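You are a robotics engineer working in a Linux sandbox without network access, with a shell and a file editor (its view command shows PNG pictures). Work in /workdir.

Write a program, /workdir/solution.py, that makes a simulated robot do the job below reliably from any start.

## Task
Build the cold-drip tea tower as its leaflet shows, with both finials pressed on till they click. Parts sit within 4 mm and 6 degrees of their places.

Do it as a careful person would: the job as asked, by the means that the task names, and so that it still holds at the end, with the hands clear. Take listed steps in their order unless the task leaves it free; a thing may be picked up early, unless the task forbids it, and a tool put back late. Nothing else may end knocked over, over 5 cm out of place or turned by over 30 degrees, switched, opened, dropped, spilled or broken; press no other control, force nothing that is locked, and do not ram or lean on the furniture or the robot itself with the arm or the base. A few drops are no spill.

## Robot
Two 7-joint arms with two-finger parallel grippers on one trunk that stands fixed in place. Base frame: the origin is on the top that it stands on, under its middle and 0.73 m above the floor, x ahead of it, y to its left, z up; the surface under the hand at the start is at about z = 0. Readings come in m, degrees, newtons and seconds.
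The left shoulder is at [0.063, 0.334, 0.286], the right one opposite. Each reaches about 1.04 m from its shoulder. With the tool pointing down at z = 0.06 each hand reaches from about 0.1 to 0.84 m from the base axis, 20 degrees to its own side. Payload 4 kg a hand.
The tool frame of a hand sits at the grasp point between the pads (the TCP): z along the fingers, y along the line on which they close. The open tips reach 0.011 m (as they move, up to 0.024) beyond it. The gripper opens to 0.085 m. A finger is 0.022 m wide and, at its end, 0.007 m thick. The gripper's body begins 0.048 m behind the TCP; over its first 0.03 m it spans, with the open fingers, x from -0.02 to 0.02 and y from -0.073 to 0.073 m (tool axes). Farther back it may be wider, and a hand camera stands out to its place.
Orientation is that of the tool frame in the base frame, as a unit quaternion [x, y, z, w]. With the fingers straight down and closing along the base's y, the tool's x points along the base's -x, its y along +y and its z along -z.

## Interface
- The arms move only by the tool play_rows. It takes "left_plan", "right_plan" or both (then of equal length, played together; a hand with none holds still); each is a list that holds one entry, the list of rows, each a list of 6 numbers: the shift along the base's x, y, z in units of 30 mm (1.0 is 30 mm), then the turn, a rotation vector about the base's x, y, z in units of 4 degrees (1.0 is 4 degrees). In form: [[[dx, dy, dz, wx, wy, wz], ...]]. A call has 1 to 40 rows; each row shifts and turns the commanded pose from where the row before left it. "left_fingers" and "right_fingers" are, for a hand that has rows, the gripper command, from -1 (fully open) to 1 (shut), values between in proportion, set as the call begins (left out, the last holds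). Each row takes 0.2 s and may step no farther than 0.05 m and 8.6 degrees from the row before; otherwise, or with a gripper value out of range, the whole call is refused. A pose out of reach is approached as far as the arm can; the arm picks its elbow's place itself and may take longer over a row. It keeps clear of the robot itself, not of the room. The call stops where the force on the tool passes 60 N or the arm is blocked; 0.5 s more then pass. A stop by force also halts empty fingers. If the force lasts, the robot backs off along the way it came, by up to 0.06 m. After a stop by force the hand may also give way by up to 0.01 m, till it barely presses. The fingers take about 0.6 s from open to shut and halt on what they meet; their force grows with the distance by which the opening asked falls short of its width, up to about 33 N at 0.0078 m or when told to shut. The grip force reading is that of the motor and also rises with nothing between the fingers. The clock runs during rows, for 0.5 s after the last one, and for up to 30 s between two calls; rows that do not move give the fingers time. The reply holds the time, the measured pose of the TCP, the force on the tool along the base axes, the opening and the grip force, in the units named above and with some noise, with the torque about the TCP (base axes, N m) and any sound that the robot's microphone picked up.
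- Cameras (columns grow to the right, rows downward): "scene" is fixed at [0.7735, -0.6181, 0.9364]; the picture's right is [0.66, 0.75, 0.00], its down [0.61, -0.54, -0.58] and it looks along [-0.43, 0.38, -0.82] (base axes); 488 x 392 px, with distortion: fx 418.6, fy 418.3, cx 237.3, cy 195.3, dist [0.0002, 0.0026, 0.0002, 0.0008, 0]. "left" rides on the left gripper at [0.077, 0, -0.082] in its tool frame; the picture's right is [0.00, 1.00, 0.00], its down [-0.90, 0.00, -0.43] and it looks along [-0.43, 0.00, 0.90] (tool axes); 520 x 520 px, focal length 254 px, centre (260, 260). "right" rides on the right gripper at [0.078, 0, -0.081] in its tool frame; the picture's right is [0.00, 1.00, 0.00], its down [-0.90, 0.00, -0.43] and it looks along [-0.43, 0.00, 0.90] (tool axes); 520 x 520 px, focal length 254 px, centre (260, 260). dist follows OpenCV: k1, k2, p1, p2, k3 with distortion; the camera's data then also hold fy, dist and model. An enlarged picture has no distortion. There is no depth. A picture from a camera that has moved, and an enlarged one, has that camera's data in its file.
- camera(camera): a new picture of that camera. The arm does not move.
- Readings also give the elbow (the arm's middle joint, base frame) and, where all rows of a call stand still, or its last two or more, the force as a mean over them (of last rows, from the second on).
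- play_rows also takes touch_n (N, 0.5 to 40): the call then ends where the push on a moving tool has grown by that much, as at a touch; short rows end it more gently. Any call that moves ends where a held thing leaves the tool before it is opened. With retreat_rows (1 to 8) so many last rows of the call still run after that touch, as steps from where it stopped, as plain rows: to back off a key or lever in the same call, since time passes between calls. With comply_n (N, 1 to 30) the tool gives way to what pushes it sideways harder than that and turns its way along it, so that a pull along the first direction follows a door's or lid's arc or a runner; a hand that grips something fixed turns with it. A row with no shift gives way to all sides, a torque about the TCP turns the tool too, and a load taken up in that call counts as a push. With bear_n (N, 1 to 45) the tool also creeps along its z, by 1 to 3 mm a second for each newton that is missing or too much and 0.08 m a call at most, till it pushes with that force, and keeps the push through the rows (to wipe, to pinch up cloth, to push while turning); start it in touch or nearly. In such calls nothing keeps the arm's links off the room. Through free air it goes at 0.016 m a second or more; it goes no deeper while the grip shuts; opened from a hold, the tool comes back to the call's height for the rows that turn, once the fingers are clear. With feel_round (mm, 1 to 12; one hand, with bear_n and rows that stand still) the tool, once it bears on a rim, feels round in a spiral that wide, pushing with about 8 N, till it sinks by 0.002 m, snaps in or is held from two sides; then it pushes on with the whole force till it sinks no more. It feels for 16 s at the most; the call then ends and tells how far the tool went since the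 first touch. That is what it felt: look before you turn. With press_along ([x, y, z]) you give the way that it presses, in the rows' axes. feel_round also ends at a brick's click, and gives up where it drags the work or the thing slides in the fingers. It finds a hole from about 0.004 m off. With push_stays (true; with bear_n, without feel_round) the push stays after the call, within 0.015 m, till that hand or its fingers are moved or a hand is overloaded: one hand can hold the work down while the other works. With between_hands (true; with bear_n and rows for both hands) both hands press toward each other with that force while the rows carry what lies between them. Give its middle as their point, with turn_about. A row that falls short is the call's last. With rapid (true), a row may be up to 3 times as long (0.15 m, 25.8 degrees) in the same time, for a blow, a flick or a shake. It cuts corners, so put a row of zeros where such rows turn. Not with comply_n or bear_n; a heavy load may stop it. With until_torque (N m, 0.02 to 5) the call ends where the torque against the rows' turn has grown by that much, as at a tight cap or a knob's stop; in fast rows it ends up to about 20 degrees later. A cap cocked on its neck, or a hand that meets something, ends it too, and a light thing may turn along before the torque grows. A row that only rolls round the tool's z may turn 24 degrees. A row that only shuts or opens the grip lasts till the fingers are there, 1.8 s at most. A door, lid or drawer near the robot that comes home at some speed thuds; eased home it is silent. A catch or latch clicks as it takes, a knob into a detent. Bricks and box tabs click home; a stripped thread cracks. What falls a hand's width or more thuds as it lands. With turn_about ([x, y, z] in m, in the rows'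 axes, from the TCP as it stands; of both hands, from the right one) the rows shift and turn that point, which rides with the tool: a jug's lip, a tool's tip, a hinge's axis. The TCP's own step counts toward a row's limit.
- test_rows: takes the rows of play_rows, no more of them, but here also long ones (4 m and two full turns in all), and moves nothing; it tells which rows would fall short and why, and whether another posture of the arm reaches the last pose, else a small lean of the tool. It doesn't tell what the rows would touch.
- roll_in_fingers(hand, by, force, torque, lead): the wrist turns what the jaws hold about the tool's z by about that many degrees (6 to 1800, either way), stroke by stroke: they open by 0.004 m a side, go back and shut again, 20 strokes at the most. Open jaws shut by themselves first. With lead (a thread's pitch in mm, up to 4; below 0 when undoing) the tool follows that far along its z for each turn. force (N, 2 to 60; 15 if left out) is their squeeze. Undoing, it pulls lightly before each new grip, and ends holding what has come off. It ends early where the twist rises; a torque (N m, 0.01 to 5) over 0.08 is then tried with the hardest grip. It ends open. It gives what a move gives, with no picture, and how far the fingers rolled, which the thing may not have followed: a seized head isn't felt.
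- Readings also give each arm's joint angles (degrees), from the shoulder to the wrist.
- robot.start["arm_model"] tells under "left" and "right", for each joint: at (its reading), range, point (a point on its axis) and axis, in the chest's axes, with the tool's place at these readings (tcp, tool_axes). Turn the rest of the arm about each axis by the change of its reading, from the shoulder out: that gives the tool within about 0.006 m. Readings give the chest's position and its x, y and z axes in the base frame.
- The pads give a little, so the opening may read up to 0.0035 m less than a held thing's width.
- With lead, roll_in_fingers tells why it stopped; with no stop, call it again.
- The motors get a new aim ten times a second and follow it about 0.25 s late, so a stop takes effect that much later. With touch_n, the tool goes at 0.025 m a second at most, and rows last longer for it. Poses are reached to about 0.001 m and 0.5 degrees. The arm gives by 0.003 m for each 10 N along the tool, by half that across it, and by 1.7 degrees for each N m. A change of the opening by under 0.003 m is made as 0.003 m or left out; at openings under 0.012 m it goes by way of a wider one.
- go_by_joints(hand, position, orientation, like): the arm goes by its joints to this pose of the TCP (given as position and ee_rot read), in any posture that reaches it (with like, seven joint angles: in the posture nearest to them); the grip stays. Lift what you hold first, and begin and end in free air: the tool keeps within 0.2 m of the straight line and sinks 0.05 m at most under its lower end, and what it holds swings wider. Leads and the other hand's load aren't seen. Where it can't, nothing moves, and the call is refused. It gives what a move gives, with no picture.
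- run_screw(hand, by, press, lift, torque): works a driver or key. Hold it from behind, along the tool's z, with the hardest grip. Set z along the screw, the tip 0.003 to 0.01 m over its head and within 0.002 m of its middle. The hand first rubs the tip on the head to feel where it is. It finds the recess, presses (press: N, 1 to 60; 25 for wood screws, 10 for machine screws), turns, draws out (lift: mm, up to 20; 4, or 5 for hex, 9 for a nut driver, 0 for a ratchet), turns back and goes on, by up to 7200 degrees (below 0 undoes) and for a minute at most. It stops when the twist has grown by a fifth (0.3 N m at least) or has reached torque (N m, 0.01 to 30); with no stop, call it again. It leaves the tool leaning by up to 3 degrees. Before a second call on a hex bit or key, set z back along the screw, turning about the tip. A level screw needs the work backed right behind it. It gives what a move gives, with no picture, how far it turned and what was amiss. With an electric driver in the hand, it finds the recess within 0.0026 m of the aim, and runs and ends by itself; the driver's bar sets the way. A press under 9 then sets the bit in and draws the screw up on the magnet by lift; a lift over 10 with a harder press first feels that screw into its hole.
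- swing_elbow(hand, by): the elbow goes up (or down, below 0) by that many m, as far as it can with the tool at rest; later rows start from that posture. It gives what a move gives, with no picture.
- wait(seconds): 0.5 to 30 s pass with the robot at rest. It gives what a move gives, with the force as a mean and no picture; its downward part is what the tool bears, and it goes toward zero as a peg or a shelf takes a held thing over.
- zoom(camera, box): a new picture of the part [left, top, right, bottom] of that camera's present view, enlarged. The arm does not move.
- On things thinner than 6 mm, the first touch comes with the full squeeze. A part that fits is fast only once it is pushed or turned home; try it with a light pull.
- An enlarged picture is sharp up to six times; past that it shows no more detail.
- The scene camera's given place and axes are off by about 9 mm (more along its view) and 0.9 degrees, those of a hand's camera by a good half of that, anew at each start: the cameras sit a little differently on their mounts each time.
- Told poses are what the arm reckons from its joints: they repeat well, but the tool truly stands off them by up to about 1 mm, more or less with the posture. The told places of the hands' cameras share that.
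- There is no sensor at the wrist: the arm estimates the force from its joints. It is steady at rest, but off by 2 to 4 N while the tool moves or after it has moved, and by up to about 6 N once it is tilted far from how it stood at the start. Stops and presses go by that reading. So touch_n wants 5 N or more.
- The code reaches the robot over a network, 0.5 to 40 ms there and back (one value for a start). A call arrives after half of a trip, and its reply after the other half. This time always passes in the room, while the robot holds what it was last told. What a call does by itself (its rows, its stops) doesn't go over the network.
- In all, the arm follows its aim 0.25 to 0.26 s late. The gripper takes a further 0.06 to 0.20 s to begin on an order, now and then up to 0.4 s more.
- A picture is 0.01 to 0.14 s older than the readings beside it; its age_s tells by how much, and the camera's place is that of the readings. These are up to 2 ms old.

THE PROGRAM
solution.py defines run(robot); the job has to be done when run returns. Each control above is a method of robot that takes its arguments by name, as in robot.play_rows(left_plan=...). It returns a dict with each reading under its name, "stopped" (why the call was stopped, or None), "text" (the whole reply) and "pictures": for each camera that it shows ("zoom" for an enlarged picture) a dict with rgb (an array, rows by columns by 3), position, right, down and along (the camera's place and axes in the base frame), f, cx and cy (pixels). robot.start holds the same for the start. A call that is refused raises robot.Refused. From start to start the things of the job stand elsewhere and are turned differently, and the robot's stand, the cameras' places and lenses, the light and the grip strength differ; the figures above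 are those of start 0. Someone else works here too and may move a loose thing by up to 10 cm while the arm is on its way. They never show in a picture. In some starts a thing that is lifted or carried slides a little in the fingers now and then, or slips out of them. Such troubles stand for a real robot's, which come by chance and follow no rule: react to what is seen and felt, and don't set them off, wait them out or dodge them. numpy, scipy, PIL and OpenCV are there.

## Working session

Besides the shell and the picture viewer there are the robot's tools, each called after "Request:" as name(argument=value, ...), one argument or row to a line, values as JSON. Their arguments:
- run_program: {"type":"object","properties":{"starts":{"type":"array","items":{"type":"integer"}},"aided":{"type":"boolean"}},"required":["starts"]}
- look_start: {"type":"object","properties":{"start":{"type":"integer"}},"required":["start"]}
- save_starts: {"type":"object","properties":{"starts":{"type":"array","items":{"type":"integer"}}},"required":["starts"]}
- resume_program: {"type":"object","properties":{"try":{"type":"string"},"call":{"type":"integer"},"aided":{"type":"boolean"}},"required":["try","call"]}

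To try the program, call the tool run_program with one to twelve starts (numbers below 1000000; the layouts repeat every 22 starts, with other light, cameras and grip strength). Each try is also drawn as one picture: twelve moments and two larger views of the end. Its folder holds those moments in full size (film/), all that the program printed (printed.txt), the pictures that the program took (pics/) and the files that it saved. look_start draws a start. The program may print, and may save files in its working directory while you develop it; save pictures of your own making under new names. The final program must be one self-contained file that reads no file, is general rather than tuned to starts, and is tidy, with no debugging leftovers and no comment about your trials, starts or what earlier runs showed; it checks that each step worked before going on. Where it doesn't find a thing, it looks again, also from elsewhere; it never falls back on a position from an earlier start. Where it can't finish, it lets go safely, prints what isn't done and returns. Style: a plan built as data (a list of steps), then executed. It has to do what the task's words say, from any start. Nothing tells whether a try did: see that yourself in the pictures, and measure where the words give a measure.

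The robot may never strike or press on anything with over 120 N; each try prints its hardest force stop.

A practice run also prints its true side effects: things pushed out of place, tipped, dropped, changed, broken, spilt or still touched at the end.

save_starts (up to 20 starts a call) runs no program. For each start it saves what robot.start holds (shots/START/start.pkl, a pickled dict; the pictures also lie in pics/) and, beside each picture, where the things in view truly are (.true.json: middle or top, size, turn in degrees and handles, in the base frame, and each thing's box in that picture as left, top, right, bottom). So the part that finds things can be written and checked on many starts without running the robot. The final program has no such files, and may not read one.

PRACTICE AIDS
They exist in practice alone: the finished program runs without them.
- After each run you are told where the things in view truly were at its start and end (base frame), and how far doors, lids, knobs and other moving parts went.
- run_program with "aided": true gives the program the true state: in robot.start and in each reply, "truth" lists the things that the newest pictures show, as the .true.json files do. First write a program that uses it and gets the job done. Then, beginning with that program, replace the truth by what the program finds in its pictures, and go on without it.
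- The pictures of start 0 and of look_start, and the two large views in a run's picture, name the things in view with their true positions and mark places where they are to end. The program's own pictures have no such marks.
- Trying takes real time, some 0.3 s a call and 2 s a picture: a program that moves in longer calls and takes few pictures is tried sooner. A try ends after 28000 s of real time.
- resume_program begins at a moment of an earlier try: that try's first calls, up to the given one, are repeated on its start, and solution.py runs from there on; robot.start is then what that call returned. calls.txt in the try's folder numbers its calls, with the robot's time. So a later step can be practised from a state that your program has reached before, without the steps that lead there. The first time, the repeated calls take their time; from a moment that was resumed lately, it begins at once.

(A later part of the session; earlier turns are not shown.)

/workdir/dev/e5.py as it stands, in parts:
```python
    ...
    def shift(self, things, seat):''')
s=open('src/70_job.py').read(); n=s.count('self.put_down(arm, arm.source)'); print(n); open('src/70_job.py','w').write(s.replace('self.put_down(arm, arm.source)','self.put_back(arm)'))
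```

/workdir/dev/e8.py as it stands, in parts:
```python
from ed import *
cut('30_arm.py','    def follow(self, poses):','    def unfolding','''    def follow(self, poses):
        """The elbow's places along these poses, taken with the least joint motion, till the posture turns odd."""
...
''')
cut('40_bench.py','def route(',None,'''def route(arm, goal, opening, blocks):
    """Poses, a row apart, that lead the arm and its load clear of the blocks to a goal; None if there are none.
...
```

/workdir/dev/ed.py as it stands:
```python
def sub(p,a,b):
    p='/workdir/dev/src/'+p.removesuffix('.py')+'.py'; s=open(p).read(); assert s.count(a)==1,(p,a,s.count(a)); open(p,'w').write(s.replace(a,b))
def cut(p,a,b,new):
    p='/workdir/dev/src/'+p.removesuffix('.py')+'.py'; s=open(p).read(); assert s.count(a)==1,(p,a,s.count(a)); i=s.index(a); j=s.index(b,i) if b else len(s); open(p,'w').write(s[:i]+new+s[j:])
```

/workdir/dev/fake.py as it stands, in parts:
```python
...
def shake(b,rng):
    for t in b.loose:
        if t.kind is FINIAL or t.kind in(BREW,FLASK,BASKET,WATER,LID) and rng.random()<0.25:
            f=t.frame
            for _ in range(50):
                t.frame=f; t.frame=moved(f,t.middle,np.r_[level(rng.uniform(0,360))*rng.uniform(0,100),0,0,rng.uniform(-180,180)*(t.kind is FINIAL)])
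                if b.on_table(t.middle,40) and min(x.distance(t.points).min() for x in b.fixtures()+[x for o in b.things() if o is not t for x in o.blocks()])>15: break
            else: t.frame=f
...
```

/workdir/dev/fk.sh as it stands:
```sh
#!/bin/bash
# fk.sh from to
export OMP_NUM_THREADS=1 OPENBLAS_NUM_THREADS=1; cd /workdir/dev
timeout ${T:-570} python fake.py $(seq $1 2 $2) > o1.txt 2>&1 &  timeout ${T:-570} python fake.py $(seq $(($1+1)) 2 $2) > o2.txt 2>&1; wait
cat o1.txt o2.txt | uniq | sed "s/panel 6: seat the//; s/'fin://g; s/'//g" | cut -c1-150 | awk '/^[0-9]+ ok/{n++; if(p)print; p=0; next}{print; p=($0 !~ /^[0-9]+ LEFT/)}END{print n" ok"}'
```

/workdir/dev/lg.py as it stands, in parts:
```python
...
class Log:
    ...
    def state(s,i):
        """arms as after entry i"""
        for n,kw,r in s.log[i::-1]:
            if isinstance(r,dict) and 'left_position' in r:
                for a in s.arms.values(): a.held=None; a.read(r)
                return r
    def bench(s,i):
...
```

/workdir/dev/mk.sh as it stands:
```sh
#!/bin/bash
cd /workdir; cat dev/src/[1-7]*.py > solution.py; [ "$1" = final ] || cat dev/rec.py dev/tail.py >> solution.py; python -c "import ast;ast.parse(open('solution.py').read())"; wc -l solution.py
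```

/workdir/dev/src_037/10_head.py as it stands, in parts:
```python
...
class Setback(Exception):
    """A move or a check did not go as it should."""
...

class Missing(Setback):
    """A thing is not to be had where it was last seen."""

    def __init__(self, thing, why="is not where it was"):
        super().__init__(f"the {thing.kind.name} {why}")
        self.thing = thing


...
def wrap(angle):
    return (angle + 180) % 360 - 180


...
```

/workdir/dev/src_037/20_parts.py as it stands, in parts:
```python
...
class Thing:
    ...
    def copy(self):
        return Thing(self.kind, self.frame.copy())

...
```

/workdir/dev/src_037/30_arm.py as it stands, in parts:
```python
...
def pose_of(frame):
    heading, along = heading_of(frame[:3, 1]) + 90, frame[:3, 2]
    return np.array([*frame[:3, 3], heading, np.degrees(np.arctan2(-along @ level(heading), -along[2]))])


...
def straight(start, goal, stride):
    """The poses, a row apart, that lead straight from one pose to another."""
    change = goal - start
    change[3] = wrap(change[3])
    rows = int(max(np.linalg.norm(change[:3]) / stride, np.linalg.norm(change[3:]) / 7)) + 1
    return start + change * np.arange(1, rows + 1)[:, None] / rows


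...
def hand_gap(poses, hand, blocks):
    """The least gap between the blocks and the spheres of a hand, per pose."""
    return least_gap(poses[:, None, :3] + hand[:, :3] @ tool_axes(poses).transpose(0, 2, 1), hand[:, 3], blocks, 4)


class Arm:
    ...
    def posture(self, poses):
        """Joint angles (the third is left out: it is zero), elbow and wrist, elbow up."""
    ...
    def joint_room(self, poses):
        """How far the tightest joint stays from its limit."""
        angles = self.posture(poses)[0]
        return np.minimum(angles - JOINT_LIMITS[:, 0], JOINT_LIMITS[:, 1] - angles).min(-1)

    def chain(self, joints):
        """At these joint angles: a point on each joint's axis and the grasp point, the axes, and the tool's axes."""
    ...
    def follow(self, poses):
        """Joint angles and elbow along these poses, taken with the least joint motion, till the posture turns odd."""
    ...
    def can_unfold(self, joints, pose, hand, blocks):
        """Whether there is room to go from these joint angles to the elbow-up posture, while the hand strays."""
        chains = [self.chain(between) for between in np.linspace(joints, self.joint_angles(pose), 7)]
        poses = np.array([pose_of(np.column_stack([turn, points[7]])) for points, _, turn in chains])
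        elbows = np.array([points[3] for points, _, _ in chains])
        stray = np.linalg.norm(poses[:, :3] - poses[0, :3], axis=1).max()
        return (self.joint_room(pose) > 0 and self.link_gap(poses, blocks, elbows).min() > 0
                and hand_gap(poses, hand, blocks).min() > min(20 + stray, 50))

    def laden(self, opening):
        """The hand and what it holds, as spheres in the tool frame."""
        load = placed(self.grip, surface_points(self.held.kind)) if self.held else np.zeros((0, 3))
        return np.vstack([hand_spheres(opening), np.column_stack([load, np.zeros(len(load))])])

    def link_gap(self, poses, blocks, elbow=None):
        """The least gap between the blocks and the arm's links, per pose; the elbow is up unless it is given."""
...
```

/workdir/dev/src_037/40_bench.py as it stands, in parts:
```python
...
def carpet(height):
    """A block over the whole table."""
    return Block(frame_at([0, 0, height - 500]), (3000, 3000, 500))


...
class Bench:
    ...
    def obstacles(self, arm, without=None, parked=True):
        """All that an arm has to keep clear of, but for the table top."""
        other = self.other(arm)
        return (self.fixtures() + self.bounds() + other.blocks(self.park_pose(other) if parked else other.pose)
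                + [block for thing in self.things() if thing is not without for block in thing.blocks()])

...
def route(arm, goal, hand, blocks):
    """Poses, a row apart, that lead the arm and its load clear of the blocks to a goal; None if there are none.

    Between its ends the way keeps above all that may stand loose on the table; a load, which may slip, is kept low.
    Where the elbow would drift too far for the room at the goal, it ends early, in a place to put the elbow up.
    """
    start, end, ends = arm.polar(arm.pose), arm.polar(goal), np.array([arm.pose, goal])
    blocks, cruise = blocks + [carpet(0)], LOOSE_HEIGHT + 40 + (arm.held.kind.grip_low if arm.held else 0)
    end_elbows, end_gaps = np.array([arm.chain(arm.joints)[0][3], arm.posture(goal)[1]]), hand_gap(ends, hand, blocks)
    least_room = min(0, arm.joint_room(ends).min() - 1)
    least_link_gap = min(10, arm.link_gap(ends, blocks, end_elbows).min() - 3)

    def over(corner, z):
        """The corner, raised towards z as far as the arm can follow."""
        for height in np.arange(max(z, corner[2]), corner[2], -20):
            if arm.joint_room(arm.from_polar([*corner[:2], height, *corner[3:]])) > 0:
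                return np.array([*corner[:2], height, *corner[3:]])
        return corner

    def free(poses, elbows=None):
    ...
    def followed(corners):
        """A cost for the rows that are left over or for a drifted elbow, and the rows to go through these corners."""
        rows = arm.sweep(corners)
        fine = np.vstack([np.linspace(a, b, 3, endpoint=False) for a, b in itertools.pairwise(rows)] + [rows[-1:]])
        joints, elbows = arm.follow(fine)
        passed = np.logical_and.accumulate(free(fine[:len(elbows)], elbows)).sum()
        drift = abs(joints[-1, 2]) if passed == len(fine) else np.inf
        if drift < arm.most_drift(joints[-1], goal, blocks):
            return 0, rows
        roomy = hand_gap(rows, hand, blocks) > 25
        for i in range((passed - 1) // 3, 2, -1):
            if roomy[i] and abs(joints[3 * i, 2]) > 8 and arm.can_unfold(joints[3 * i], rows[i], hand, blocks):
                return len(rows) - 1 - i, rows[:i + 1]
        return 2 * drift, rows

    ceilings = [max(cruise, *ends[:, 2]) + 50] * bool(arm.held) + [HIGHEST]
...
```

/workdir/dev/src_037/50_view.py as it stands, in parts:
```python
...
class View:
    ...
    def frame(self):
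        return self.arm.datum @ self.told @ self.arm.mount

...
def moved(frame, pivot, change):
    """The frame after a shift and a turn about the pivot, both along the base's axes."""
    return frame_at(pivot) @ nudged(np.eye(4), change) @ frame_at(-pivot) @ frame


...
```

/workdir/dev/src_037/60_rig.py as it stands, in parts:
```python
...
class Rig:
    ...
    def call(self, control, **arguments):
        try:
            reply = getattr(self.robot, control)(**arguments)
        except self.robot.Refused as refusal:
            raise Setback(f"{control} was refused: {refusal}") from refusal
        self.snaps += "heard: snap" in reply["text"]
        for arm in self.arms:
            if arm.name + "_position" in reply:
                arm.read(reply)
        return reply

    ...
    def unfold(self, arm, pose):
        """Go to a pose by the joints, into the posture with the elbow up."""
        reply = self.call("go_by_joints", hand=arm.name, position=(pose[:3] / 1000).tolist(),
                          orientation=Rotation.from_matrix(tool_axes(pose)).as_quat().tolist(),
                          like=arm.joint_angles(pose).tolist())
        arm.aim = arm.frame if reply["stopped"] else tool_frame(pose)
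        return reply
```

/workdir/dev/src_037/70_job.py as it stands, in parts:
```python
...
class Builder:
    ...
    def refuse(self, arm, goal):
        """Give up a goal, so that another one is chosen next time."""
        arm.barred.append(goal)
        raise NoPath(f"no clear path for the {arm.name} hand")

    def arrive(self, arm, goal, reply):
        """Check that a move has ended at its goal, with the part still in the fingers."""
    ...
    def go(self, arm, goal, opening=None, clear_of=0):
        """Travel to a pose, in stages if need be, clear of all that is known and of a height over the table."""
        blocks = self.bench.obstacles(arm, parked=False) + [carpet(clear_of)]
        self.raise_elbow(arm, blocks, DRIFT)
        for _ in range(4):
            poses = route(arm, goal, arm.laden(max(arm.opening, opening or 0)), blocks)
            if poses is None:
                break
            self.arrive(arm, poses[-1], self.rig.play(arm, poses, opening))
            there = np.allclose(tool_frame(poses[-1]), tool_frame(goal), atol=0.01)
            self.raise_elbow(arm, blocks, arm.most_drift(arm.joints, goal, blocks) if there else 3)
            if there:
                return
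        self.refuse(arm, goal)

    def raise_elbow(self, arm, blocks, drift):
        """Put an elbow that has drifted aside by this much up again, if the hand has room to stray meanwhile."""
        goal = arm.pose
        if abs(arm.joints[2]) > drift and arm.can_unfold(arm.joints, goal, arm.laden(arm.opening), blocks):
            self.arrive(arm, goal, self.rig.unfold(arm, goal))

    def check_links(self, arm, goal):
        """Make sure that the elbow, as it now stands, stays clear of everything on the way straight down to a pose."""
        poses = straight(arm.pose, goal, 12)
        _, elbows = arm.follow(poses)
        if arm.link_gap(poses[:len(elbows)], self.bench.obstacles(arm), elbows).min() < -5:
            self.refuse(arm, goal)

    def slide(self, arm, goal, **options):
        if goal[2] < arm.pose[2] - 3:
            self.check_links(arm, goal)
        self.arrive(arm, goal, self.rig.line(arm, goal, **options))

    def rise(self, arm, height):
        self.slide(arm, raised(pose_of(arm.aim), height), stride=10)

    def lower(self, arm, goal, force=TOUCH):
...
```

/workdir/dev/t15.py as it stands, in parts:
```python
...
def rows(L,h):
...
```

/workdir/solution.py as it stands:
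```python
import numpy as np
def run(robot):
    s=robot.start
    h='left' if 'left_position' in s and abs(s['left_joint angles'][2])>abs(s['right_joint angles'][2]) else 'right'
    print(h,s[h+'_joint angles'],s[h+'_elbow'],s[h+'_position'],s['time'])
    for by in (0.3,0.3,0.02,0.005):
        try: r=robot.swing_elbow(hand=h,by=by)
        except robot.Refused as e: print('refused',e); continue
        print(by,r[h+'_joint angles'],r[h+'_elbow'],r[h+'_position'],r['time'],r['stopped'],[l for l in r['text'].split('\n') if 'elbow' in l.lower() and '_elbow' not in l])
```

Request:
resume_program(
  try="037_start256",
  call=171,
)

```text
start 256: the program ran to its end; ended at 306 s after 4 calls; force stops 0; side effects: none; picture: runs/038_start256/film.png
truly, at the start (base frame, m): tower base middle [0.299, -0.167, 0.02], turned -47.0 degrees; drip flask middle [0.132, 0.211, 0.04], turned 62.0 degrees; walnut column middle [0.681, -0.311, 0.067], turned 138.0 degrees; brass column middle [0.634, -0.363, 0.059], turned 138.0 degrees; tower shelf middle [0.476, -0.378, 0.021], turned 158.0 degrees; walnut column middle [0.625, -0.261, 0.067], turned 138.0 degrees; brass column middle [0.578, -0.314, 0.059], turned 138.0 degrees; tower shelf middle [0.443, -0.462, 0.021], turned 158.0 degrees; short brew glass middle [-0.007, -0.199, 0.032], turned -113.0 degrees; leaf basket middle [0.246, 0.067, 0.024], turned -93.0 degrees; tall water glass middle [0.151, -0.242, 0.044], turned 106.0 degrees; tank lid middle [0.484, -0.046, 0.009], turned 19.0 degrees; drip needle middle [0.553, -0.244, 0.071], turned 138.0 degrees; tower finial middle [0.161, 0.031, 0.011], turned -179.0 degrees; tower finial middle [0.411, -0.092, 0.011], turned 59.0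 degrees; leaflet middle [0.291, -0.58, 0.133], turned 129.0 degrees
truly, at the end (base frame, m): tower base middle [0.299, -0.167, 0.02], turned -47.0 degrees; drip flask middle [0.299, -0.167, 0.056], turned 106.0 degrees; walnut column middle [0.258, -0.123, 0.083], turned 62.0 degrees; brass column middle [0.634, -0.363, 0.059], turned 138.0 degrees; tower shelf middle [0.476, -0.378, 0.021], turned 158.0 degrees; walnut column middle [0.34, -0.21, 0.083], turned 122.0 degrees; brass column middle [0.578, -0.314, 0.059], turned 138.0 degrees; tower shelf middle [0.299, -0.166, 0.122], turned 133.0 degrees; short brew glass middle [-0.007, -0.199, 0.032], turned -113.0 degrees; leaf basket middle [0.246, 0.067, 0.024], turned -93.0 degrees; tall water glass middle [0.151, -0.242, 0.044], turned 106.0 degrees; tank lid middle [0.484, -0.046, 0.009], turned 19.0 degrees; drip needle middle [0.553, -0.244, 0.071], turned 138.0 degrees; tower finial middle [0.161, 0.031, 0.011], turned -179.0 degrees; tower finial middle [0.411, -0.092, 0.011], turned 59.0 degrees; small blue caddy middle [-0.149, 0.049, 0.028], turned 135.0 degrees
right [41.1, -20.2, -65.4, 132.2, 10.0, 51.9, 94.1] [-0.0469, -0.4362, 0.6789] [0.0555, -0.1095, 0.235] 301.3
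0.3 [56.3, -12.0, -59.0, 132.4, 19.6, 54.8, 79.6] [0.0159, -0.4121, 0.6958] [0.0557, -0.1099, 0.235] 302.7 None []
0.3 [75.2, -7.8, -45.9, 132.6, 24.6, 57.5, 71.1] [0.051, -0.3919, 0.702] [0.0558, -0.1098, 0.2351] 304.1 None []
0.02 [75.1, -7.8, -45.9, 132.6, 24.6, 57.5, 71.1] [0.051, -0.3919, 0.702] [0.0558, -0.1098, 0.2351] 304.9 None []
0.005 [75.1, -7.9, -45.9, 132.6, 24.6, 57.5, 71.1] [0.051, -0.3919, 0.702] [0.0558, -0.1098, 0.2351] 305.7 None []
```

Request:
resume_program(
  try="037_start263",
  call=372,
)

```text
start 263: the program ran to its end; ended at 676 s after 4 calls; force stops 0; side effects: none; picture: runs/039_start263/film.png
truly, at the start (base frame, m): tower base middle [0.302, 0.25, 0.02], turned -95.0 degrees; drip flask middle [0.139, 0.251, 0.04], turned 73.0 degrees; walnut column middle [0.651, 0.316, 0.067], turned -153.0 degrees; brass column middle [0.683, 0.253, 0.059], turned -153.0 degrees; tower shelf middle [0.625, 0.097, 0.021], turned -174.0 degrees; walnut column middle [0.585, 0.281, 0.067], turned -153.0 degrees; brass column middle [0.617, 0.219, 0.059], turned -153.0 degrees; tower shelf middle [0.635, 0.008, 0.021], turned -174.0 degrees; short brew glass middle [0.099, 0.056, 0.032], turned -67.0 degrees; leaf basket middle [0.279, -0.044, 0.024], turned -105.0 degrees; tall water glass middle [0.166, 0.155, 0.044], turned 44.0 degrees; tank lid middle [0.376, -0.024, 0.009], turned 156.0 degrees; drip needle middle [0.543, 0.22, 0.071], turned -153.0 degrees; tower finial middle [0.429, 0.267, 0.011], turned 74.0 degrees; column rack middle [0.607, 0.254, 0.033], turned -153.0 degrees; leaflet middle [0.581, -0.234, 0.133], turned 171.0 degrees
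truly, at the end (base frame, m): tower base middle [0.302, 0.25, 0.02], turned -95.0 degrees; drip flask middle [0.303, 0.25, 0.056], turned 65.0 degrees; walnut column middle [0.296, 0.191, 0.083], turned 68.0 degrees; brass column middle [0.307, 0.31, 0.18], turned -68.0 degrees; tower shelf middle [0.302, 0.251, 0.217], turned -95.0 degrees; walnut column middle [0.307, 0.31, 0.083], turned 82.0 degrees; brass column middle [0.296, 0.191, 0.18], turned 127.0 degrees; tower shelf middle [0.302, 0.251, 0.122], turned -95.0 degrees; short brew glass middle [0.302, 0.252, 0.145], turned -180.0 degrees; leaf basket middle [0.302, 0.253, 0.163], turned -21.0 degrees; tall water glass middle [0.166, 0.155, 0.044], turned 44.0 degrees; tank lid middle [0.376, -0.024, 0.009], turned 156.0 degrees; drip needle middle [0.543, 0.22, 0.071], turned -153.0 degrees; tower finial middle [0.296, 0.191, 0.236], turned -94.0 degrees; tower finial middle [-0.048, 0.277, 0.011], turned -108.0 degrees; short divider middle [-0.225, 0.073, 0.022], turned 180.0 degrees
left [122.9, 31.1, -21.2, 138.4, 4.1, 41.4, -20.2] [-0.052, 0.1459, 0.6469] [-0.049, 0.2767, 0.0786] 672.0
0.3 [132.7, 29.4, -8.2, 139.0, -3.9, 41.3, -9.6] [-0.0751, 0.175, 0.6529] [-0.0485, 0.2774, 0.0784] 673.2 None []
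0.3 [132.7, 29.4, -8.2, 139.0, -3.8, 41.3, -9.7] [-0.0751, 0.175, 0.6529] [-0.0485, 0.2774, 0.0784] 674.0 None []
0.02 [132.7, 29.4, -8.2, 139.0, -3.8, 41.3, -9.7] [-0.0751, 0.175, 0.6529] [-0.0485, 0.2774, 0.0784] 674.8 None []
0.005 [132.7, 29.4, -8.2, 139.0, -3.8, 41.3, -9.7] [-0.0751, 0.175, 0.6529] [-0.0485, 0.2774, 0.0784] 675.7 None []
```

Request:
resume_program(
  try="037_start263",
  call=435,
)

```text
start 263: the program ran to its end; ended at 870 s after 4 calls; force stops 0; side effects: tower finial is still touched; picture: runs/040_start263/film.png
truly, at the start (base frame, m): tower base middle [0.302, 0.25, 0.02], turned -95.0 degrees; drip flask middle [0.139, 0.251, 0.04], turned 73.0 degrees; walnut column middle [0.651, 0.316, 0.067], turned -153.0 degrees; brass column middle [0.683, 0.253, 0.059], turned -153.0 degrees; tower shelf middle [0.625, 0.097, 0.021], turned -174.0 degrees; walnut column middle [0.585, 0.281, 0.067], turned -153.0 degrees; brass column middle [0.617, 0.219, 0.059], turned -153.0 degrees; tower shelf middle [0.635, 0.008, 0.021], turned -174.0 degrees; short brew glass middle [0.099, 0.056, 0.032], turned -67.0 degrees; leaf basket middle [0.279, -0.044, 0.024], turned -105.0 degrees; tall water glass middle [0.166, 0.155, 0.044], turned 44.0 degrees; tank lid middle [0.376, -0.024, 0.009], turned 156.0 degrees; drip needle middle [0.543, 0.22, 0.071], turned -153.0 degrees; tower finial middle [0.429, 0.267, 0.011], turned 74.0 degrees; column rack middle [0.607, 0.254, 0.033], turned -153.0 degrees; leaflet middle [0.581, -0.234, 0.133], turned 171.0 degrees
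truly, at the end (base frame, m): tower base middle [0.302, 0.25, 0.02], turned -95.0 degrees; drip flask middle [0.303, 0.25, 0.056], turned 65.0 degrees; walnut column middle [0.296, 0.191, 0.083], turned 68.0 degrees; brass column middle [0.307, 0.31, 0.18], turned -68.0 degrees; tower shelf middle [0.302, 0.251, 0.217], turned -95.0 degrees; walnut column middle [0.307, 0.31, 0.083], turned 82.0 degrees; tower shelf middle [0.302, 0.251, 0.122], turned -95.0 degrees; short brew glass middle [0.302, 0.252, 0.145], turned -180.0 degrees; leaf basket middle [0.302, 0.253, 0.163], turned -21.0 degrees; tall water glass middle [0.166, 0.155, 0.044], turned 44.0 degrees; tank lid middle [0.376, -0.024, 0.009], turned 156.0 degrees; drip needle middle [0.543, 0.22, 0.071], turned -153.0 degrees; tower finial middle [0.296, 0.191, 0.236], turned -94.0 degrees; tower finial middle [0.141, -0.037, 0.181], turned 74.0 degrees; small blue caddy middle [-0.14, -0.07, 0.028], turned 180.0 degrees; small green caddy middle [-0.14, -0.155, 0.028], turned 180.0 degrees
left [-59.9, -23.9, -114.6, 112.8, -30.7, 57.4, 65.9] [-0.041, 0.1849, 0.6679] [0.1428, -0.0289, 0.1971] 865.1
0.3 [-90.4, -14.0, -157.0, 113.8, -11.4, 50.0, 45.9] [0.0429, 0.2249, 0.6929] [0.1426, -0.0285, 0.1973] 867.3 None []
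0.3 [-90.3, -14.1, -156.9, 113.8, -11.4, 50.0, 45.9] [0.0429, 0.2249, 0.6929] [0.1425, -0.0285, 0.1972] 868.1 None []
0.02 [-90.3, -14.1, -156.9, 113.8, -11.4, 50.0, 45.9] [0.0429, 0.2249, 0.6929] [0.1425, -0.0285, 0.1972] 869.0 None []
0.005 [-90.3, -14.1, -156.9, 113.8, -11.4, 50.0, 45.9] [0.0429, 0.2249, 0.6929] [0.1425, -0.0285, 0.1972] 869.8 None []
```

```bash
cd /workdir/dev; cat t58.py; python - <<'E'
from lg import *
L=Log('037_start256'); print(L.st['arm_model']['left']['range'],L.st['arm_model']['right']['range'])
E
cat > t65.py <<'E'
from lg import *
np.set_printoptions(precision=0,suppress=True,linewidth=200)
def rows_to_poses(a,rows):
    f=a.frame.copy(); out=[pose_of(f)]
    for r in np.array(rows):
        f[:3,3]+=r[:3]*30; f[:3,:3]=Rotation.from_rotvec(r[3:]*4,degrees=True).as_matrix()@f[:3,:3]; p=pose_of(f); p[3]=out[-1][3]+wrap(p[3]-out[-1][3]); out.append(p)
    return np.array(out)
import layouts
res=[]
for run in sorted(sum([glob.glob('/workdir/runs/'+g+'/log.pkl') for g in sys.argv[1:]],[])):
    run=run.split('/')[-2]; L=Log(run)
    for i,(n,kw,r) in enumerate(L.log):
        if n!='play_rows' or isinstance(r,str) or r['stopped']: continue
        h='left' if 'left_plan' in kw else 'right'; rows=kw[h+'_plan'][0]
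        if len(rows)<4 or i<2: continue
        L.state(i-1); a=L.arms[h]; q0=a.joints.copy(); P=rows_to_poses(a,rows)
        fine=np.vstack([np.linspace(x,y,3,endpoint=False) for x,y in itertools.pairwise(P)]+[P[-1:]])
        J,E=a.follow(fine); L.state(i); e=a.chain(a.joints)[0][3]
        res.append((np.linalg.norm(E[-1]-e),run,i,h,len(rows),len(E)==len(fine),q0[2],J[-1,2],a.joints[2],np.linalg.norm(e-a.posture(a.pose)[1]),a.pose,P[0]))
res.sort(key=lambda x:-x[0]); d=np.array([x[0] for x in res]); print(len(d),np.percentile(d,[50,90,99,99.9]))
for x in res[:30]: print('%.0f %s %d %s n%d %s q3 %.0f>%.0f real %.0f off %.0f'%x[:10],x[11],x[10])
E
python t65.py '03[2-4]*' '037*'
```

```text
from lg import *
import sys
rows=[]
for g in sys.argv[1:]:
  for d in sorted(glob.glob('/workdir/runs/'+g)):
    run=d.split('/')[-1]
    try: L=Log(run)
    except Exception as e: continue
    b=None
    for i,(n,kw,r) in enumerate(L.log):
        if n=='mark' and kw['leaflet'] is not None: b=L.bench(i)
        if b and isinstance(r,dict) and n in('play_rows','go_by_joints'):
            h=kw.get('hand') or ('left' if 'left_plan' in kw else 'right'); L.state(i); A=L.arms[h]
            el=1000*np.array(r[h+'_elbow'])
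            fx=b.fixtures()
            gl=A.link_gap(A.pose[None],fx[-2:],el[None])[0]; gm=A.link_gap(A.pose[None],MAST,el[None])[0]
            gt=A.link_gap(A.pose[None],[x for t in b.things() for x in t.blocks()],el[None])[0]
            lean='leant' in r['text']
            if min(gl,gm,gt)<6 or lean: rows.append((run,i,h,round(gl),round(gm),round(gt),lean,el.round(),A.pose.round(),round(A.joints[2])))
for r in rows: print(*r)
[[-175.0, 175.0], [-126.0, 126.0], [-175.0, 175.0], [2.0, 145.0], [-175.0, 175.0], [-117.0, 117.0], [-175.0, 175.0]] [[-175.0, 175.0], [-126.0, 126.0], [-175.0, 175.0], [2.0, 145.0], [-175.0, 175.0], [-117.0, 117.0], [-175.0, 175.0]]
6450 [ 1.  4. 29. 78.]
394 034_start157 142 left n38 False q3 31>33 real 86 off 136 [ 328. -350.  134.   30.   15.] [431. 440. 428.  17.  -0.]
273 037_start263 1195 left n20 True q3 7>-43 real -98 off 206 [ 32. 188. 225. 131. -15.] [-53. 269. 166. 227.  27.]
255 037_start263 1040 left n19 True q3 6>-45 real -96 off 195 [ 32. 188. 225. 132. -15.] [-55. 259. 172. 220.  24.]
150 037_start258 59 right n9 True q3 -11>61 real 69 off 210 [ 130. -182.  177.  -38.  -30.] [ 267. -265.  280.    6.   10.]
148 034_start214 57 right n9 True q3 -10>62 real 69 off 209 [ 131. -182.  176.  -38.  -30.] [ 268. -264.  280.    6.   10.]
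84 037_start263 1230 left n17 False q3 -100>-103 real -114 off 229 [-51. 278. 160. 234.  30.] [-50. 277.  78. 232.  30.]
78 033_start149 920 right n27 True q3 -2>-34 real -53 off 195 [ 43. 138.  78.   7.  30.] [ 46. 127. 136. 175. -43.]
77 037_start256 57 right n9 True q3 -14>39 real 53 off 156 [ 135. -121.  176.  -16.  -30.] [ 251. -202.  288.   34.   -0.]
68 037_start255 1335 right n26 True q3 10>-21 real 4 off 5 [ 428. -239.  430.   14.    0.] [144. 199. 160.   0.  15.]
68 033_start150 55 right n8 True q3 -9>26 real 48 off 114 [ 141. -113.  216.   -4.  -15.] [ 219. -164.  288.   46.    0.]
67 037_start277 1061 right n26 True q3 11>-21 real 4 off 4 [ 428. -239.  429.   14.    0.] [144. 198. 159.  -0.  15.]
65 032_start147 833 right n37 True q3 -6>61 real 66 off 131 [262.  61. 160.  95.  44.] [ 398. -428.  420.  -42.  -12.]
65 037_start250 798 left n26 True q3 1>-18 real -36 off 133 [269. 222.  76. 270.  44.] [448. 294.  90. 240. -41.]
64 033_start151 815 right n30 True q3 -5>40 real 59 off 158 [135. 160.  83. 180. -41.] [122. 142. 187.  26.   9.]
62 034_start215 1015 right n27 True q3 -4>-37 real -52 off 190 [ 42. 138.  77.   7.  30.] [ 45. 127. 136. 175. -43.]
59 033_start151 806 right n39 True q3 -2>-13 real -30 off 105 [120. 146.  77. -73.  44.] [135. 161.  90. 180. -41.]
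57 032_start145 1064 right n26 True q3 13>-19 real 2 off 2 [ 430. -245.  430.   13.    0.] [144. 198. 159.  -0.  15.]
53 034_start158 798 right n31 True q3 -4>31 real 49 off 129 [182. 168.  85. 180. -41.] [170. 169. 159.  45.  15.]
50 034_start159 717 left n37 True q3 -1>21 real 35 off 116 [309. 280.  77.  79.  44.] [472. 108.  90.  60. -41.]
50 034_start225 744 left n37 True q3 -1>21 real 35 off 116 [311. 280.  76.  78.  44.] [472. 107.  90.  60. -41.]
50 033_start153 715 left n33 True q3 -1>-5 real 10 off 28 [425. 252.  77. 254.  44.] [433. 107.  90.  60. -42.]
50 034_start219 721 left n33 True q3 -1>-5 real 10 off 27 [425. 252.  77. 254.  44.] [432. 107.  90.  60. -42.]
48 032_start140 711 left n23 True q3 0>11 real -3 off 18 [270. 218.  76. -90.  44.] [447. 293.  90. 240. -41.]
47 033_start149 927 right n38 True q3 -55>-7 real 7 off 17 [ 46. 147. 146. 210. -55.] [ 42. 138.  78.   7.  30.]
47 034_start215 1022 right n38 True q3 -54>-7 real 7 off 17 [ 46. 146. 146. 210. -55.] [ 42. 140.  79.   7.  30.]
46 037_start255 785 right n4 True q3 0>11 real 24 off 79 [271. 261. 214.  40. -45.] [267. 269. 118.  33. -53.]
45 032_start142 1111 left n23 True q3 -26>-41 real -58 off 128 [  71. -142.  135.  -30.    0.] [ 325. -123.  356.  256.   -4.]
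43 037_start252 422 left n38 True q3 17>-30 real -44 off 132 [ 240. -102.   82.   73.   44.] [ 368. -106.  224.  217.  -46.]
42 034_start233 1054 right n10 True q3 1>19 real 31 off 104 [303. 274. 115.  36. -36.] [306. 272.  88.  30. -48.]
42 037_start263 723 left n38 True q3 -1>39 real 49 off 173 [425. 254.  77. 255.  44.] [432. 107.  90.  60. -42.]
```

```bash
cd /workdir/dev; cat ed.py; cat > e9.py <<'E'
from ed import *
sub('10_head.py','''class Missing(Setback):''','''class Refusal(Setback):
    """The robot has turned a call down; nothing has moved."""


class Missing(Setback):''')
sub('60_rig.py','raise Setback(f"{control} was refused: {refusal}")','raise Refusal(f"{control} was refused: {refusal}")')
sub('30_arm.py','''        return (self.joint_room(pose) > 0 and self.link_gap(poses, blocks, elbows).min() > 0
                and hand_gap(poses, hand, blocks).min() > min(20 + stray, 50))
''','''        return (self.joint_room(pose) > 0 and self.links_pass(poses, blocks, elbows)
                and hand_gap(poses, hand, blocks).min() > min(20 + stray, 50))

    def can_swing(self, joints, pose, blocks):
        """Whether the elbow stands well aside at these joint angles, and has room to swing up with the hand at rest."""
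        elbows = np.linspace(self.chain(joints)[0][3], self.posture(pose)[1], 7)
        return np.linalg.norm(elbows[-1] - elbows[0]) > 55 and self.links_pass(np.tile(pose, (7, 1)), blocks, elbows)

    def links_pass(self, poses, blocks, elbows):
        """Whether the links stay clear of the blocks along these poses, or at least come no nearer than at first."""
        gaps = self.link_gap(poses, blocks, elbows)
        return gaps.min() > min(0, gaps[0] - 1)
''')
sub('40_bench.py','''    least_link_gap = min(10, arm.link_gap(ends, blocks, end_elbows).min() - 3)
''','''    least_link_gap = min(13, *arm.link_gap(ends, blocks), *arm.link_gap(ends[:1], blocks, elbow)) - 3
''')
sub('40_bench.py','''    end_elbows, end_gaps = np.array([arm.chain(arm.joints)[0][3], arm.posture(goal)[1]]), hand_gap(ends, hand, blocks)
''','''    elbow, end_gaps = arm.chain(arm.joints)[0][3], hand_gap(ends, hand, blocks)
''')
sub('40_bench.py','''        roomy = hand_gap(rows, hand, blocks) > 25
        for i in range((passed - 1) // 3, 2, -1):
            if roomy[i] and abs(joints[3 * i, 2]) > 8 and arm.can_unfold(joints[3 * i], rows[i], hand, blocks):
                return len(rows) - 1 - i, rows[:i + 1]
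        return 2 * drift, rows
''','''        roomy, last = hand_gap(rows, hand, blocks) > 25, (passed - 1) // 3 - (passed < len(fine))
        for i in range(last, 2, -1):
            if roomy[i] and abs(joints[3 * i, 2]) > 8 and arm.can_unfold(joints[3 * i], rows[i], hand, blocks):
                return len(rows) - 1 - i, rows[:i + 1]
        if np.isinf(drift) and last > 2 and arm.can_swing(joints[3 * last], rows[last], blocks):
            return 200 + len(rows) - last, rows[:last + 1]
        return 2 * drift, rows
''')
cut('70_job.py','    def raise_elbow(','    def slide(','''    def raise_elbow(self, arm, blocks, drift):
        """Put an elbow that has drifted aside by this much up again: all the way, if the hand has room to stray."""
        goal = arm.pose
        if abs(arm.joints[2]) > drift and arm.can_unfold(arm.joints, goal, arm.laden(arm.opening), blocks):
            with contextlib.suppress(Refusal):
                self.arrive(arm, goal, self.rig.unfold(arm, goal))
        for _ in range(3):
            if abs(arm.joints[2]) > drift and arm.can_swing(arm.joints, goal, blocks):
                self.arrive(arm, goal, self.rig.call("swing_elbow", hand=arm.name, by=0.3))

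    def check_links(self, arm, goal):
        """Make sure that the links stay clear of everything on the way straight down to a pose, if need be elbow up."""
        poses, blocks = straight(arm.pose, goal, 12), self.bench.obstacles(arm)
        for _ in range(2):
            _, elbows = arm.follow(poses)
            if arm.link_gap(poses[:len(elbows)], blocks, elbows).min() > -5:
                return
            self.raise_elbow(arm, blocks + [carpet(0)], 3)
        self.refuse(arm, goal)

''')
sub('70_job.py','''        for _ in range(4):
            poses = route(''','''        for _ in range(6):
            poses = route(''')
E
python e9.py; diff -r src src_037 | head -120
```

```text
def sub(p,a,b):
    p='/workdir/dev/src/'+p.removesuffix('.py')+'.py'; s=open(p).read(); assert s.count(a)==1,(p,a,s.count(a)); open(p,'w').write(s.replace(a,b))
def cut(p,a,b,new):
    p='/workdir/dev/src/'+p.removesuffix('.py')+'.py'; s=open(p).read(); assert s.count(a)==1,(p,a,s.count(a)); i=s.index(a); j=s.index(b,i) if b else len(s); open(p,'w').write(s[:i]+new+s[j:])
diff -r src/10_head.py src_037/10_head.py
31,34d30
< class Refusal(Setback):
<     """The robot has turned a call down; nothing has moved."""
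< 
< 
diff -r src/30_arm.py src_037/30_arm.py
232c232
<         return (self.joint_room(pose) > 0 and self.links_pass(poses, blocks, elbows)
---
>         return (self.joint_room(pose) > 0 and self.link_gap(poses, blocks, elbows).min() > 0
234,243d233
< 
<     def can_swing(self, joints, pose, blocks):
<         """Whether the elbow stands well aside at these joint angles, and has room to swing up with the hand at rest."""
<         elbows = np.linspace(self.chain(joints)[0][3], self.posture(pose)[1], 7)
<         return np.linalg.norm(elbows[-1] - elbows[0]) > 55 and self.links_pass(np.tile(pose, (7, 1)), blocks, elbows)
< 
<     def links_pass(self, poses, blocks, elbows):
<         """Whether the links stay clear of the blocks along these poses, or at least come no nearer than at first."""
<         gaps = self.link_gap(poses, blocks, elbows)
<         return gaps.min() > min(0, gaps[0] - 1)
diff -r src/40_bench.py src_037/40_bench.py
329c329
<     elbow, end_gaps = arm.chain(arm.joints)[0][3], hand_gap(ends, hand, blocks)
---
>     end_elbows, end_gaps = np.array([arm.chain(arm.joints)[0][3], arm.posture(goal)[1]]), hand_gap(ends, hand, blocks)
331c331
<     least_link_gap = min(13, *arm.link_gap(ends, blocks), *arm.link_gap(ends[:1], blocks, elbow)) - 3
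---
>     least_link_gap = min(10, arm.link_gap(ends, blocks, end_elbows).min() - 3)
361,362c361,362
<         roomy, last = hand_gap(rows, hand, blocks) > 25, (passed - 1) // 3 - (passed < len(fine))
<         for i in range(last, 2, -1):
---
>         roomy = hand_gap(rows, hand, blocks) > 25
>         for i in range((passed - 1) // 3, 2, -1):
365,366d364
<         if np.isinf(drift) and last > 2 and arm.can_swing(joints[3 * last], rows[last], blocks):
<             return 200 + len(rows) - last, rows[:last + 1]
diff -r src/60_rig.py src_037/60_rig.py
19c19
<             raise Refusal(f"{control} was refused: {refusal}") from refusal
---
>             raise Setback(f"{control} was refused: {refusal}") from refusal
diff -r src/70_job.py src_037/70_job.py
58c58
<         for _ in range(6):
---
>         for _ in range(4):
70c70
<         """Put an elbow that has drifted aside by this much up again: all the way, if the hand has room to stray."""
---
>         """Put an elbow that has drifted aside by this much up again, if the hand has room to stray meanwhile."""
73,77c73
<             with contextlib.suppress(Refusal):
<                 self.arrive(arm, goal, self.rig.unfold(arm, goal))
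<         for _ in range(3):
<             if abs(arm.joints[2]) > drift and arm.can_swing(arm.joints, goal, blocks):
<                 self.arrive(arm, goal, self.rig.call("swing_elbow", hand=arm.name, by=0.3))
---
>             self.arrive(arm, goal, self.rig.unfold(arm, goal))
80,87c76,80
<         """Make sure that the links stay clear of everything on the way straight down to a pose, if need be elbow up."""
<         poses, blocks = straight(arm.pose, goal, 12), self.bench.obstacles(arm)
<         for _ in range(2):
<             _, elbows = arm.follow(poses)
<             if arm.link_gap(poses[:len(elbows)], blocks, elbows).min() > -5:
<                 return
<             self.raise_elbow(arm, blocks + [carpet(0)], 3)
<         self.refuse(arm, goal)
---
>         """Make sure that the elbow, as it now stands, stays clear of everything on the way straight down to a pose."""
>         poses = straight(arm.pose, goal, 12)
>         _, elbows = arm.follow(poses)
>         if arm.link_gap(poses[:len(elbows)], self.bench.obstacles(arm), elbows).min() < -5:
>             self.refuse(arm, goal)
```

```bash
cd /workdir/dev; python - <<'E'
from ed import *
sub('40_bench','*arm.link_gap(ends[:1], blocks, elbow))','*arm.link_gap(ends[:1], blocks, elbow[None]))')
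E
(T=1500 NOISE=1.5 ./fk.sh 0 43 > fk1.txt 2>&1 &) ; sleep 20; cat o1.txt o2.txt | cut -c1-160
```

```text
(no output)
```

```bash
cd /workdir/dev; sleep 560; cat o1.txt o2.txt | sed "s/panel 6: seat the//; s/'fin://g; s/'//g" | uniq -c | cut -c1-130
```

```text
      1 0 ok [l21>-63, l22>-62] u14 s6 306s 21s
      1 panel 5: seat the brass column (first): no clear path for the left hand
      1 2 ok [l43>-41, l29>-54] u11 s9 350s 17s
      1 4 ok [r44>-40, r14>15, r44>-41] u16 s5 321s 21s
      1 6 ok [l43>-41, r15>15, r43>-41] u10 s7 364s 24s
      1  finial (second): no clear path for the right hand
      1 8 ok [l43>-41, r15>15, r44>-41] u15 s8 354s 36s
      1 10 ok [l43>-41, r14>15, r44>-41] u14 s5 315s 22s
      1 12 ok [l43>-40, l38>38, r38>-47] u16 s7 329s 25s
      1 14 ok [r44>-41, r14>15, r38>-47] u13 s9 287s 27s
      1 16 ok [r44>-41, l14>15, l29>-55] u17 s6 326s 20s
      1 18 ok [r43>-40, l22>-63] u19 s4 310s 15s
      1 20 ok [r38>-47, r0>0, r44>-41] u11 s7 324s 19s
      1 22 ok [l44>-41, l44>-41] u11 s9 318s 16s
      1 24 ok [r43>-41, l29>30, l-41>43] u10 s10 348s 22s
      1 26 ok [r44>-41, r14>15, r44>-41] u14 s6 320s 25s
      1 28 ok [l44>-41, r37>-46] u17 s5 333s 24s
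      1  finial (second): no clear path for the right hand
      1 30 ok [r29>-54, r0>0, r44>-41] u13 s8 340s 30s
      1 32 ok [r43>-40, r44>-40] u19 s1 296s 17s
      1 34 ok [r43>-41, l14>15, r44>-41] u19 s3 321s 24s
      1 36 ok [r44>-41, l37>-46] u15 s3 287s 12s
      1 38 ok [r44>-41, l20>-64] u14 s3 310s 21s
      1 40 ok [r44>-41, r14>15, l44>-41] u17 s5 321s 23s
      1 42 ok [r44>-40, r21>-63] u13 s9 299s 20s
      1 1 ok [l43>-41, r0>0, r44>-41] u9 s6 318s 23s
      1 3 ok [l38>-47, l-42>42] u19 s8 319s 16s
      1 5 ok [l44>-40, r38>-46] u9 s8 334s 33s
      1 7 ok [l44>-41, r15>15, r43>-41] u8 s9 324s 22s
      1 9 ok [r44>-41, r43>-40] u15 s6 303s 17s
      1 11 ok [r44>-41, l-41>42] u12 s5 312s 20s
      1 13 ok [r43>-40, r22>-62] u12 s5 320s 22s
      1 15 ok [l44>-40, l38>-46] u14 s10 316s 17s
      1 17 ok [r44>-40, r29>-54] u14 s5 315s 20s
      1 19 ok [l0>0, l-50>35, r22>22, r44>-41] u12 s17 375s 34s
      1 21 ok [l44>-41, l29>30, l44>-41] u14 s6 339s 21s
      1 23 ok [l43>-41, r0>0, r44>-41] u11 s9 339s 25s
      1 panel 4: seat the leaf basket: no clear path for the right hand
      1 25 ok [l-42>43, l21>-62] u19 s5 335s 22s
      1 27 ok [r-58>26, l43>-41] u16 s4 332s 16s
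      1 29 ok [r44>-40, l44>-41] u16 s2 310s 16s
      1 31 ok [l44>-41, r21>-62] u20 s3 297s 15s
      1 33 ok [l44>-41, l43>-41] u17 s7 333s 21s
      1 35 ok [r43>-40, l44>-41] u13 s4 310s 16s
      1 37 ok [r44>-41, r37>-47] u14 s2 310s 17s
      1  finial (second): no clear path for the right hand
      1 39 ok [l21>-62, r0>0, r43>-41] u12 s7 352s 28s
      1 41 ok [r43>-40, r44>-41] u12 s8 340s 14s
      1 43 ok [r0>0, l43>-41, l29>30, l43>-41] u14 s10 348s 34s
```

```bash
cd /workdir/dev; sed -i 's/rng.random()<0.25:/rng.random()<float(os.environ.get("P",0.25)):/' fake.py; (T=3000 NOISE=3 P=1 SEED=1 ./fk.sh 44 131 > fk1.txt 2>&1 &); python res.py 037_start256 363
```

```text
2194 solution.py
call 170 290.3
```

Request:
resume_program(
  try="037_start256",
  call=170,
)

```text
start 256: the program ran to its end; ended at 376 s after 51 calls; force stops 0; side effects: none; picture: runs/041_start256/film.png
truly, at the start (base frame, m): tower base middle [0.299, -0.167, 0.02], turned -47.0 degrees; drip flask middle [0.132, 0.211, 0.04], turned 62.0 degrees; walnut column middle [0.681, -0.311, 0.067], turned 138.0 degrees; brass column middle [0.634, -0.363, 0.059], turned 138.0 degrees; tower shelf middle [0.476, -0.378, 0.021], turned 158.0 degrees; walnut column middle [0.625, -0.261, 0.067], turned 138.0 degrees; brass column middle [0.578, -0.314, 0.059], turned 138.0 degrees; tower shelf middle [0.443, -0.462, 0.021], turned 158.0 degrees; short brew glass middle [-0.007, -0.199, 0.032], turned -113.0 degrees; leaf basket middle [0.246, 0.067, 0.024], turned -93.0 degrees; tall water glass middle [0.151, -0.242, 0.044], turned 106.0 degrees; tank lid middle [0.484, -0.046, 0.009], turned 19.0 degrees; drip needle middle [0.553, -0.244, 0.071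], turned 138.0 degrees; tower finial middle [0.161, 0.031, 0.011], turned -179.0 degrees; tower finial middle [0.411, -0.092, 0.011], turned 59.0 degrees; leaflet middle [0.291, -0.58, 0.133], turned 129.0 degrees
truly, at the end (base frame, m): tower base middle [0.299, -0.167, 0.02], turned -47.0 degrees; drip flask middle [0.299, -0.167, 0.056], turned 106.0 degrees; walnut column middle [0.258, -0.123, 0.083], turned 62.0 degrees; brass column middle [0.634, -0.363, 0.059], turned 138.0 degrees; tower shelf middle [0.476, -0.378, 0.021], turned 158.0 degrees; walnut column middle [0.34, -0.21, 0.083], turned 122.0 degrees; brass column middle [0.578, -0.314, 0.059], turned 138.0 degrees; tower shelf middle [0.299, -0.166, 0.122], turned 133.0 degrees; short brew glass middle [0.298, -0.166, 0.145], turned 96.0 degrees; leaf basket middle [0.298, -0.166, 0.163], turned -125.0 degrees; tall water glass middle [0.151, -0.242, 0.044], turned 106.0 degrees; tank lid middle [0.484, -0.046, 0.009], turned 19.0 degrees; drip needle middle [0.553, -0.244, 0.071], turned 138.0 degrees; tower finial middle [0.161, 0.031, 0.011], turned -179.0 degrees; tower finial middle [0.411, -0.092, 0.011], turned 59.0 degrees; leaflet middle [0.291, -0.58, 0.133], turned 129.0 degrees
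left []
t 376.1 real 87
```

```bash
cd /workdir/dev; python lg.py 041_start256 0 40 | grep -v "   fit\|zoom\|camera" | cut -c1-200;  python res.py 037_start263 893
```

```text
0 ## seat panel 4: seat the brew glass
1 ## pick 
2 play r 39 {'fingers': -0.6} t301 [  68.4 -100.1  244.9  213.3   25.8] o67.5 f [ 1.  1. -1.] q3 -53  
3 go_b r 0  t304 [  67.9 -100.4  245.1  213.    25.8] o67.5 f [ 1. -0. -0.] q3 -5  
4 play r 10 {'fingers': -0.6} t307 [ -11.3 -198.3  159.4  150.    30.4] o67.5 f [-1.  2. -0.] q3 -11  
11 play r 9 {'touch_n': 8} t310 [  -9.4 -198.1  115.6  150.1   29.7] o67.5 f [2. 1. 1.] q3 -11  
15 play r 1  t310 [  -9.5 -198.1  115.8  150.1   29.6] o68.0 f [2. 1. 0.] q3 -11  
16 play r 13 {'touch_n': 8} t314 [  -9.  -198.3   56.   150.1   29.7] o67.5 f [1. 1. 1.] q3 -8  
20 play r 1  t314 [  -9.1 -198.2   56.2  150.1   29.7] o67.5 f [1. 1. 0.] q3 -8  
21 play r 1 {'fingers': 1.0} t316 [  -8.9 -198.7   56.3  150.2   30. ] o49.5 f [1. 2. 4.] q3 -8  
22 play r 7  t318 [  -9.1 -198.4  115.7  150.1   30. ] o49.5 f [ 1.  2. -1.] q3 -10  
23 ## line_up 
24 play r 25  t324 [ 300.2 -200.8  233.3   -2.    29.9] o49.5 f [-2.  1. -1.] q3 43  
25 go_b r 0  t327 [ 300.5 -200.7  233.2   -2.    29.9] o49.5 f [-2.  0. -2.] q3 -0  
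30 play r 4  t329 [ 302.  -129.6  223.    -2.1   30. ] o49.5 f [-1.  2. -1.] q3 -3  
35 play r 3  t330 [ 301.  -166.7  207.9   -1.4   30.3] o49.5 f [-1.  2. -2.] q3 -2  
2194 solution.py
call 354 621.9
```

Request:
resume_program(
  try="037_start263",
  call=354,
)

```text
start 263: the program ran to its end; ended at 783 s after 74 calls; force stops 0; side effects: none; picture: runs/042_start263/film.png
truly, at the start (base frame, m): tower base middle [0.302, 0.25, 0.02], turned -95.0 degrees; drip flask middle [0.139, 0.251, 0.04], turned 73.0 degrees; walnut column middle [0.651, 0.316, 0.067], turned -153.0 degrees; brass column middle [0.683, 0.253, 0.059], turned -153.0 degrees; tower shelf middle [0.625, 0.097, 0.021], turned -174.0 degrees; walnut column middle [0.585, 0.281, 0.067], turned -153.0 degrees; brass column middle [0.617, 0.219, 0.059], turned -153.0 degrees; tower shelf middle [0.635, 0.008, 0.021], turned -174.0 degrees; short brew glass middle [0.099, 0.056, 0.032], turned -67.0 degrees; leaf basket middle [0.279, -0.044, 0.024], turned -105.0 degrees; tall water glass middle [0.166, 0.155, 0.044], turned 44.0 degrees; tank lid middle [0.376, -0.024, 0.009], turned 156.0 degrees; drip needle middle [0.543, 0.22, 0.071], turned -153.0 degrees; tower finial middle [0.429, 0.267, 0.011], turned 74.0 degrees; column rack middle [0.607, 0.254, 0.033], turned -153.0 degrees; leaflet middle [0.581, -0.234, 0.133], turned 171.0 degrees
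truly, at the end (base frame, m): tower base middle [0.302, 0.25, 0.02], turned -95.0 degrees; drip flask middle [0.303, 0.25, 0.056], turned 65.0 degrees; walnut column middle [0.296, 0.191, 0.083], turned 68.0 degrees; tower shelf middle [0.302, 0.25, 0.217], turned -95.0 degrees; tower shelf middle [0.302, 0.251, 0.122], turned -95.0 degrees; short brew glass middle [0.302, 0.252, 0.145], turned -180.0 degrees; leaf basket middle [0.302, 0.253, 0.163], turned -21.0 degrees; tall water glass middle [0.166, 0.155, 0.044], turned 44.0 degrees; tank lid middle [0.376, -0.024, 0.009], turned 156.0 degrees; drip needle middle [0.543, 0.22, 0.071], turned -153.0 degrees; tower finial middle [0.296, 0.191, 0.236], turned -94.0 degrees; tower finial middle [0.307, 0.31, 0.236], turned 102.0 degrees; leaflet middle [0.581, -0.234, 0.133], turned 171.0 degrees
left []
t 782.7 real 157
```

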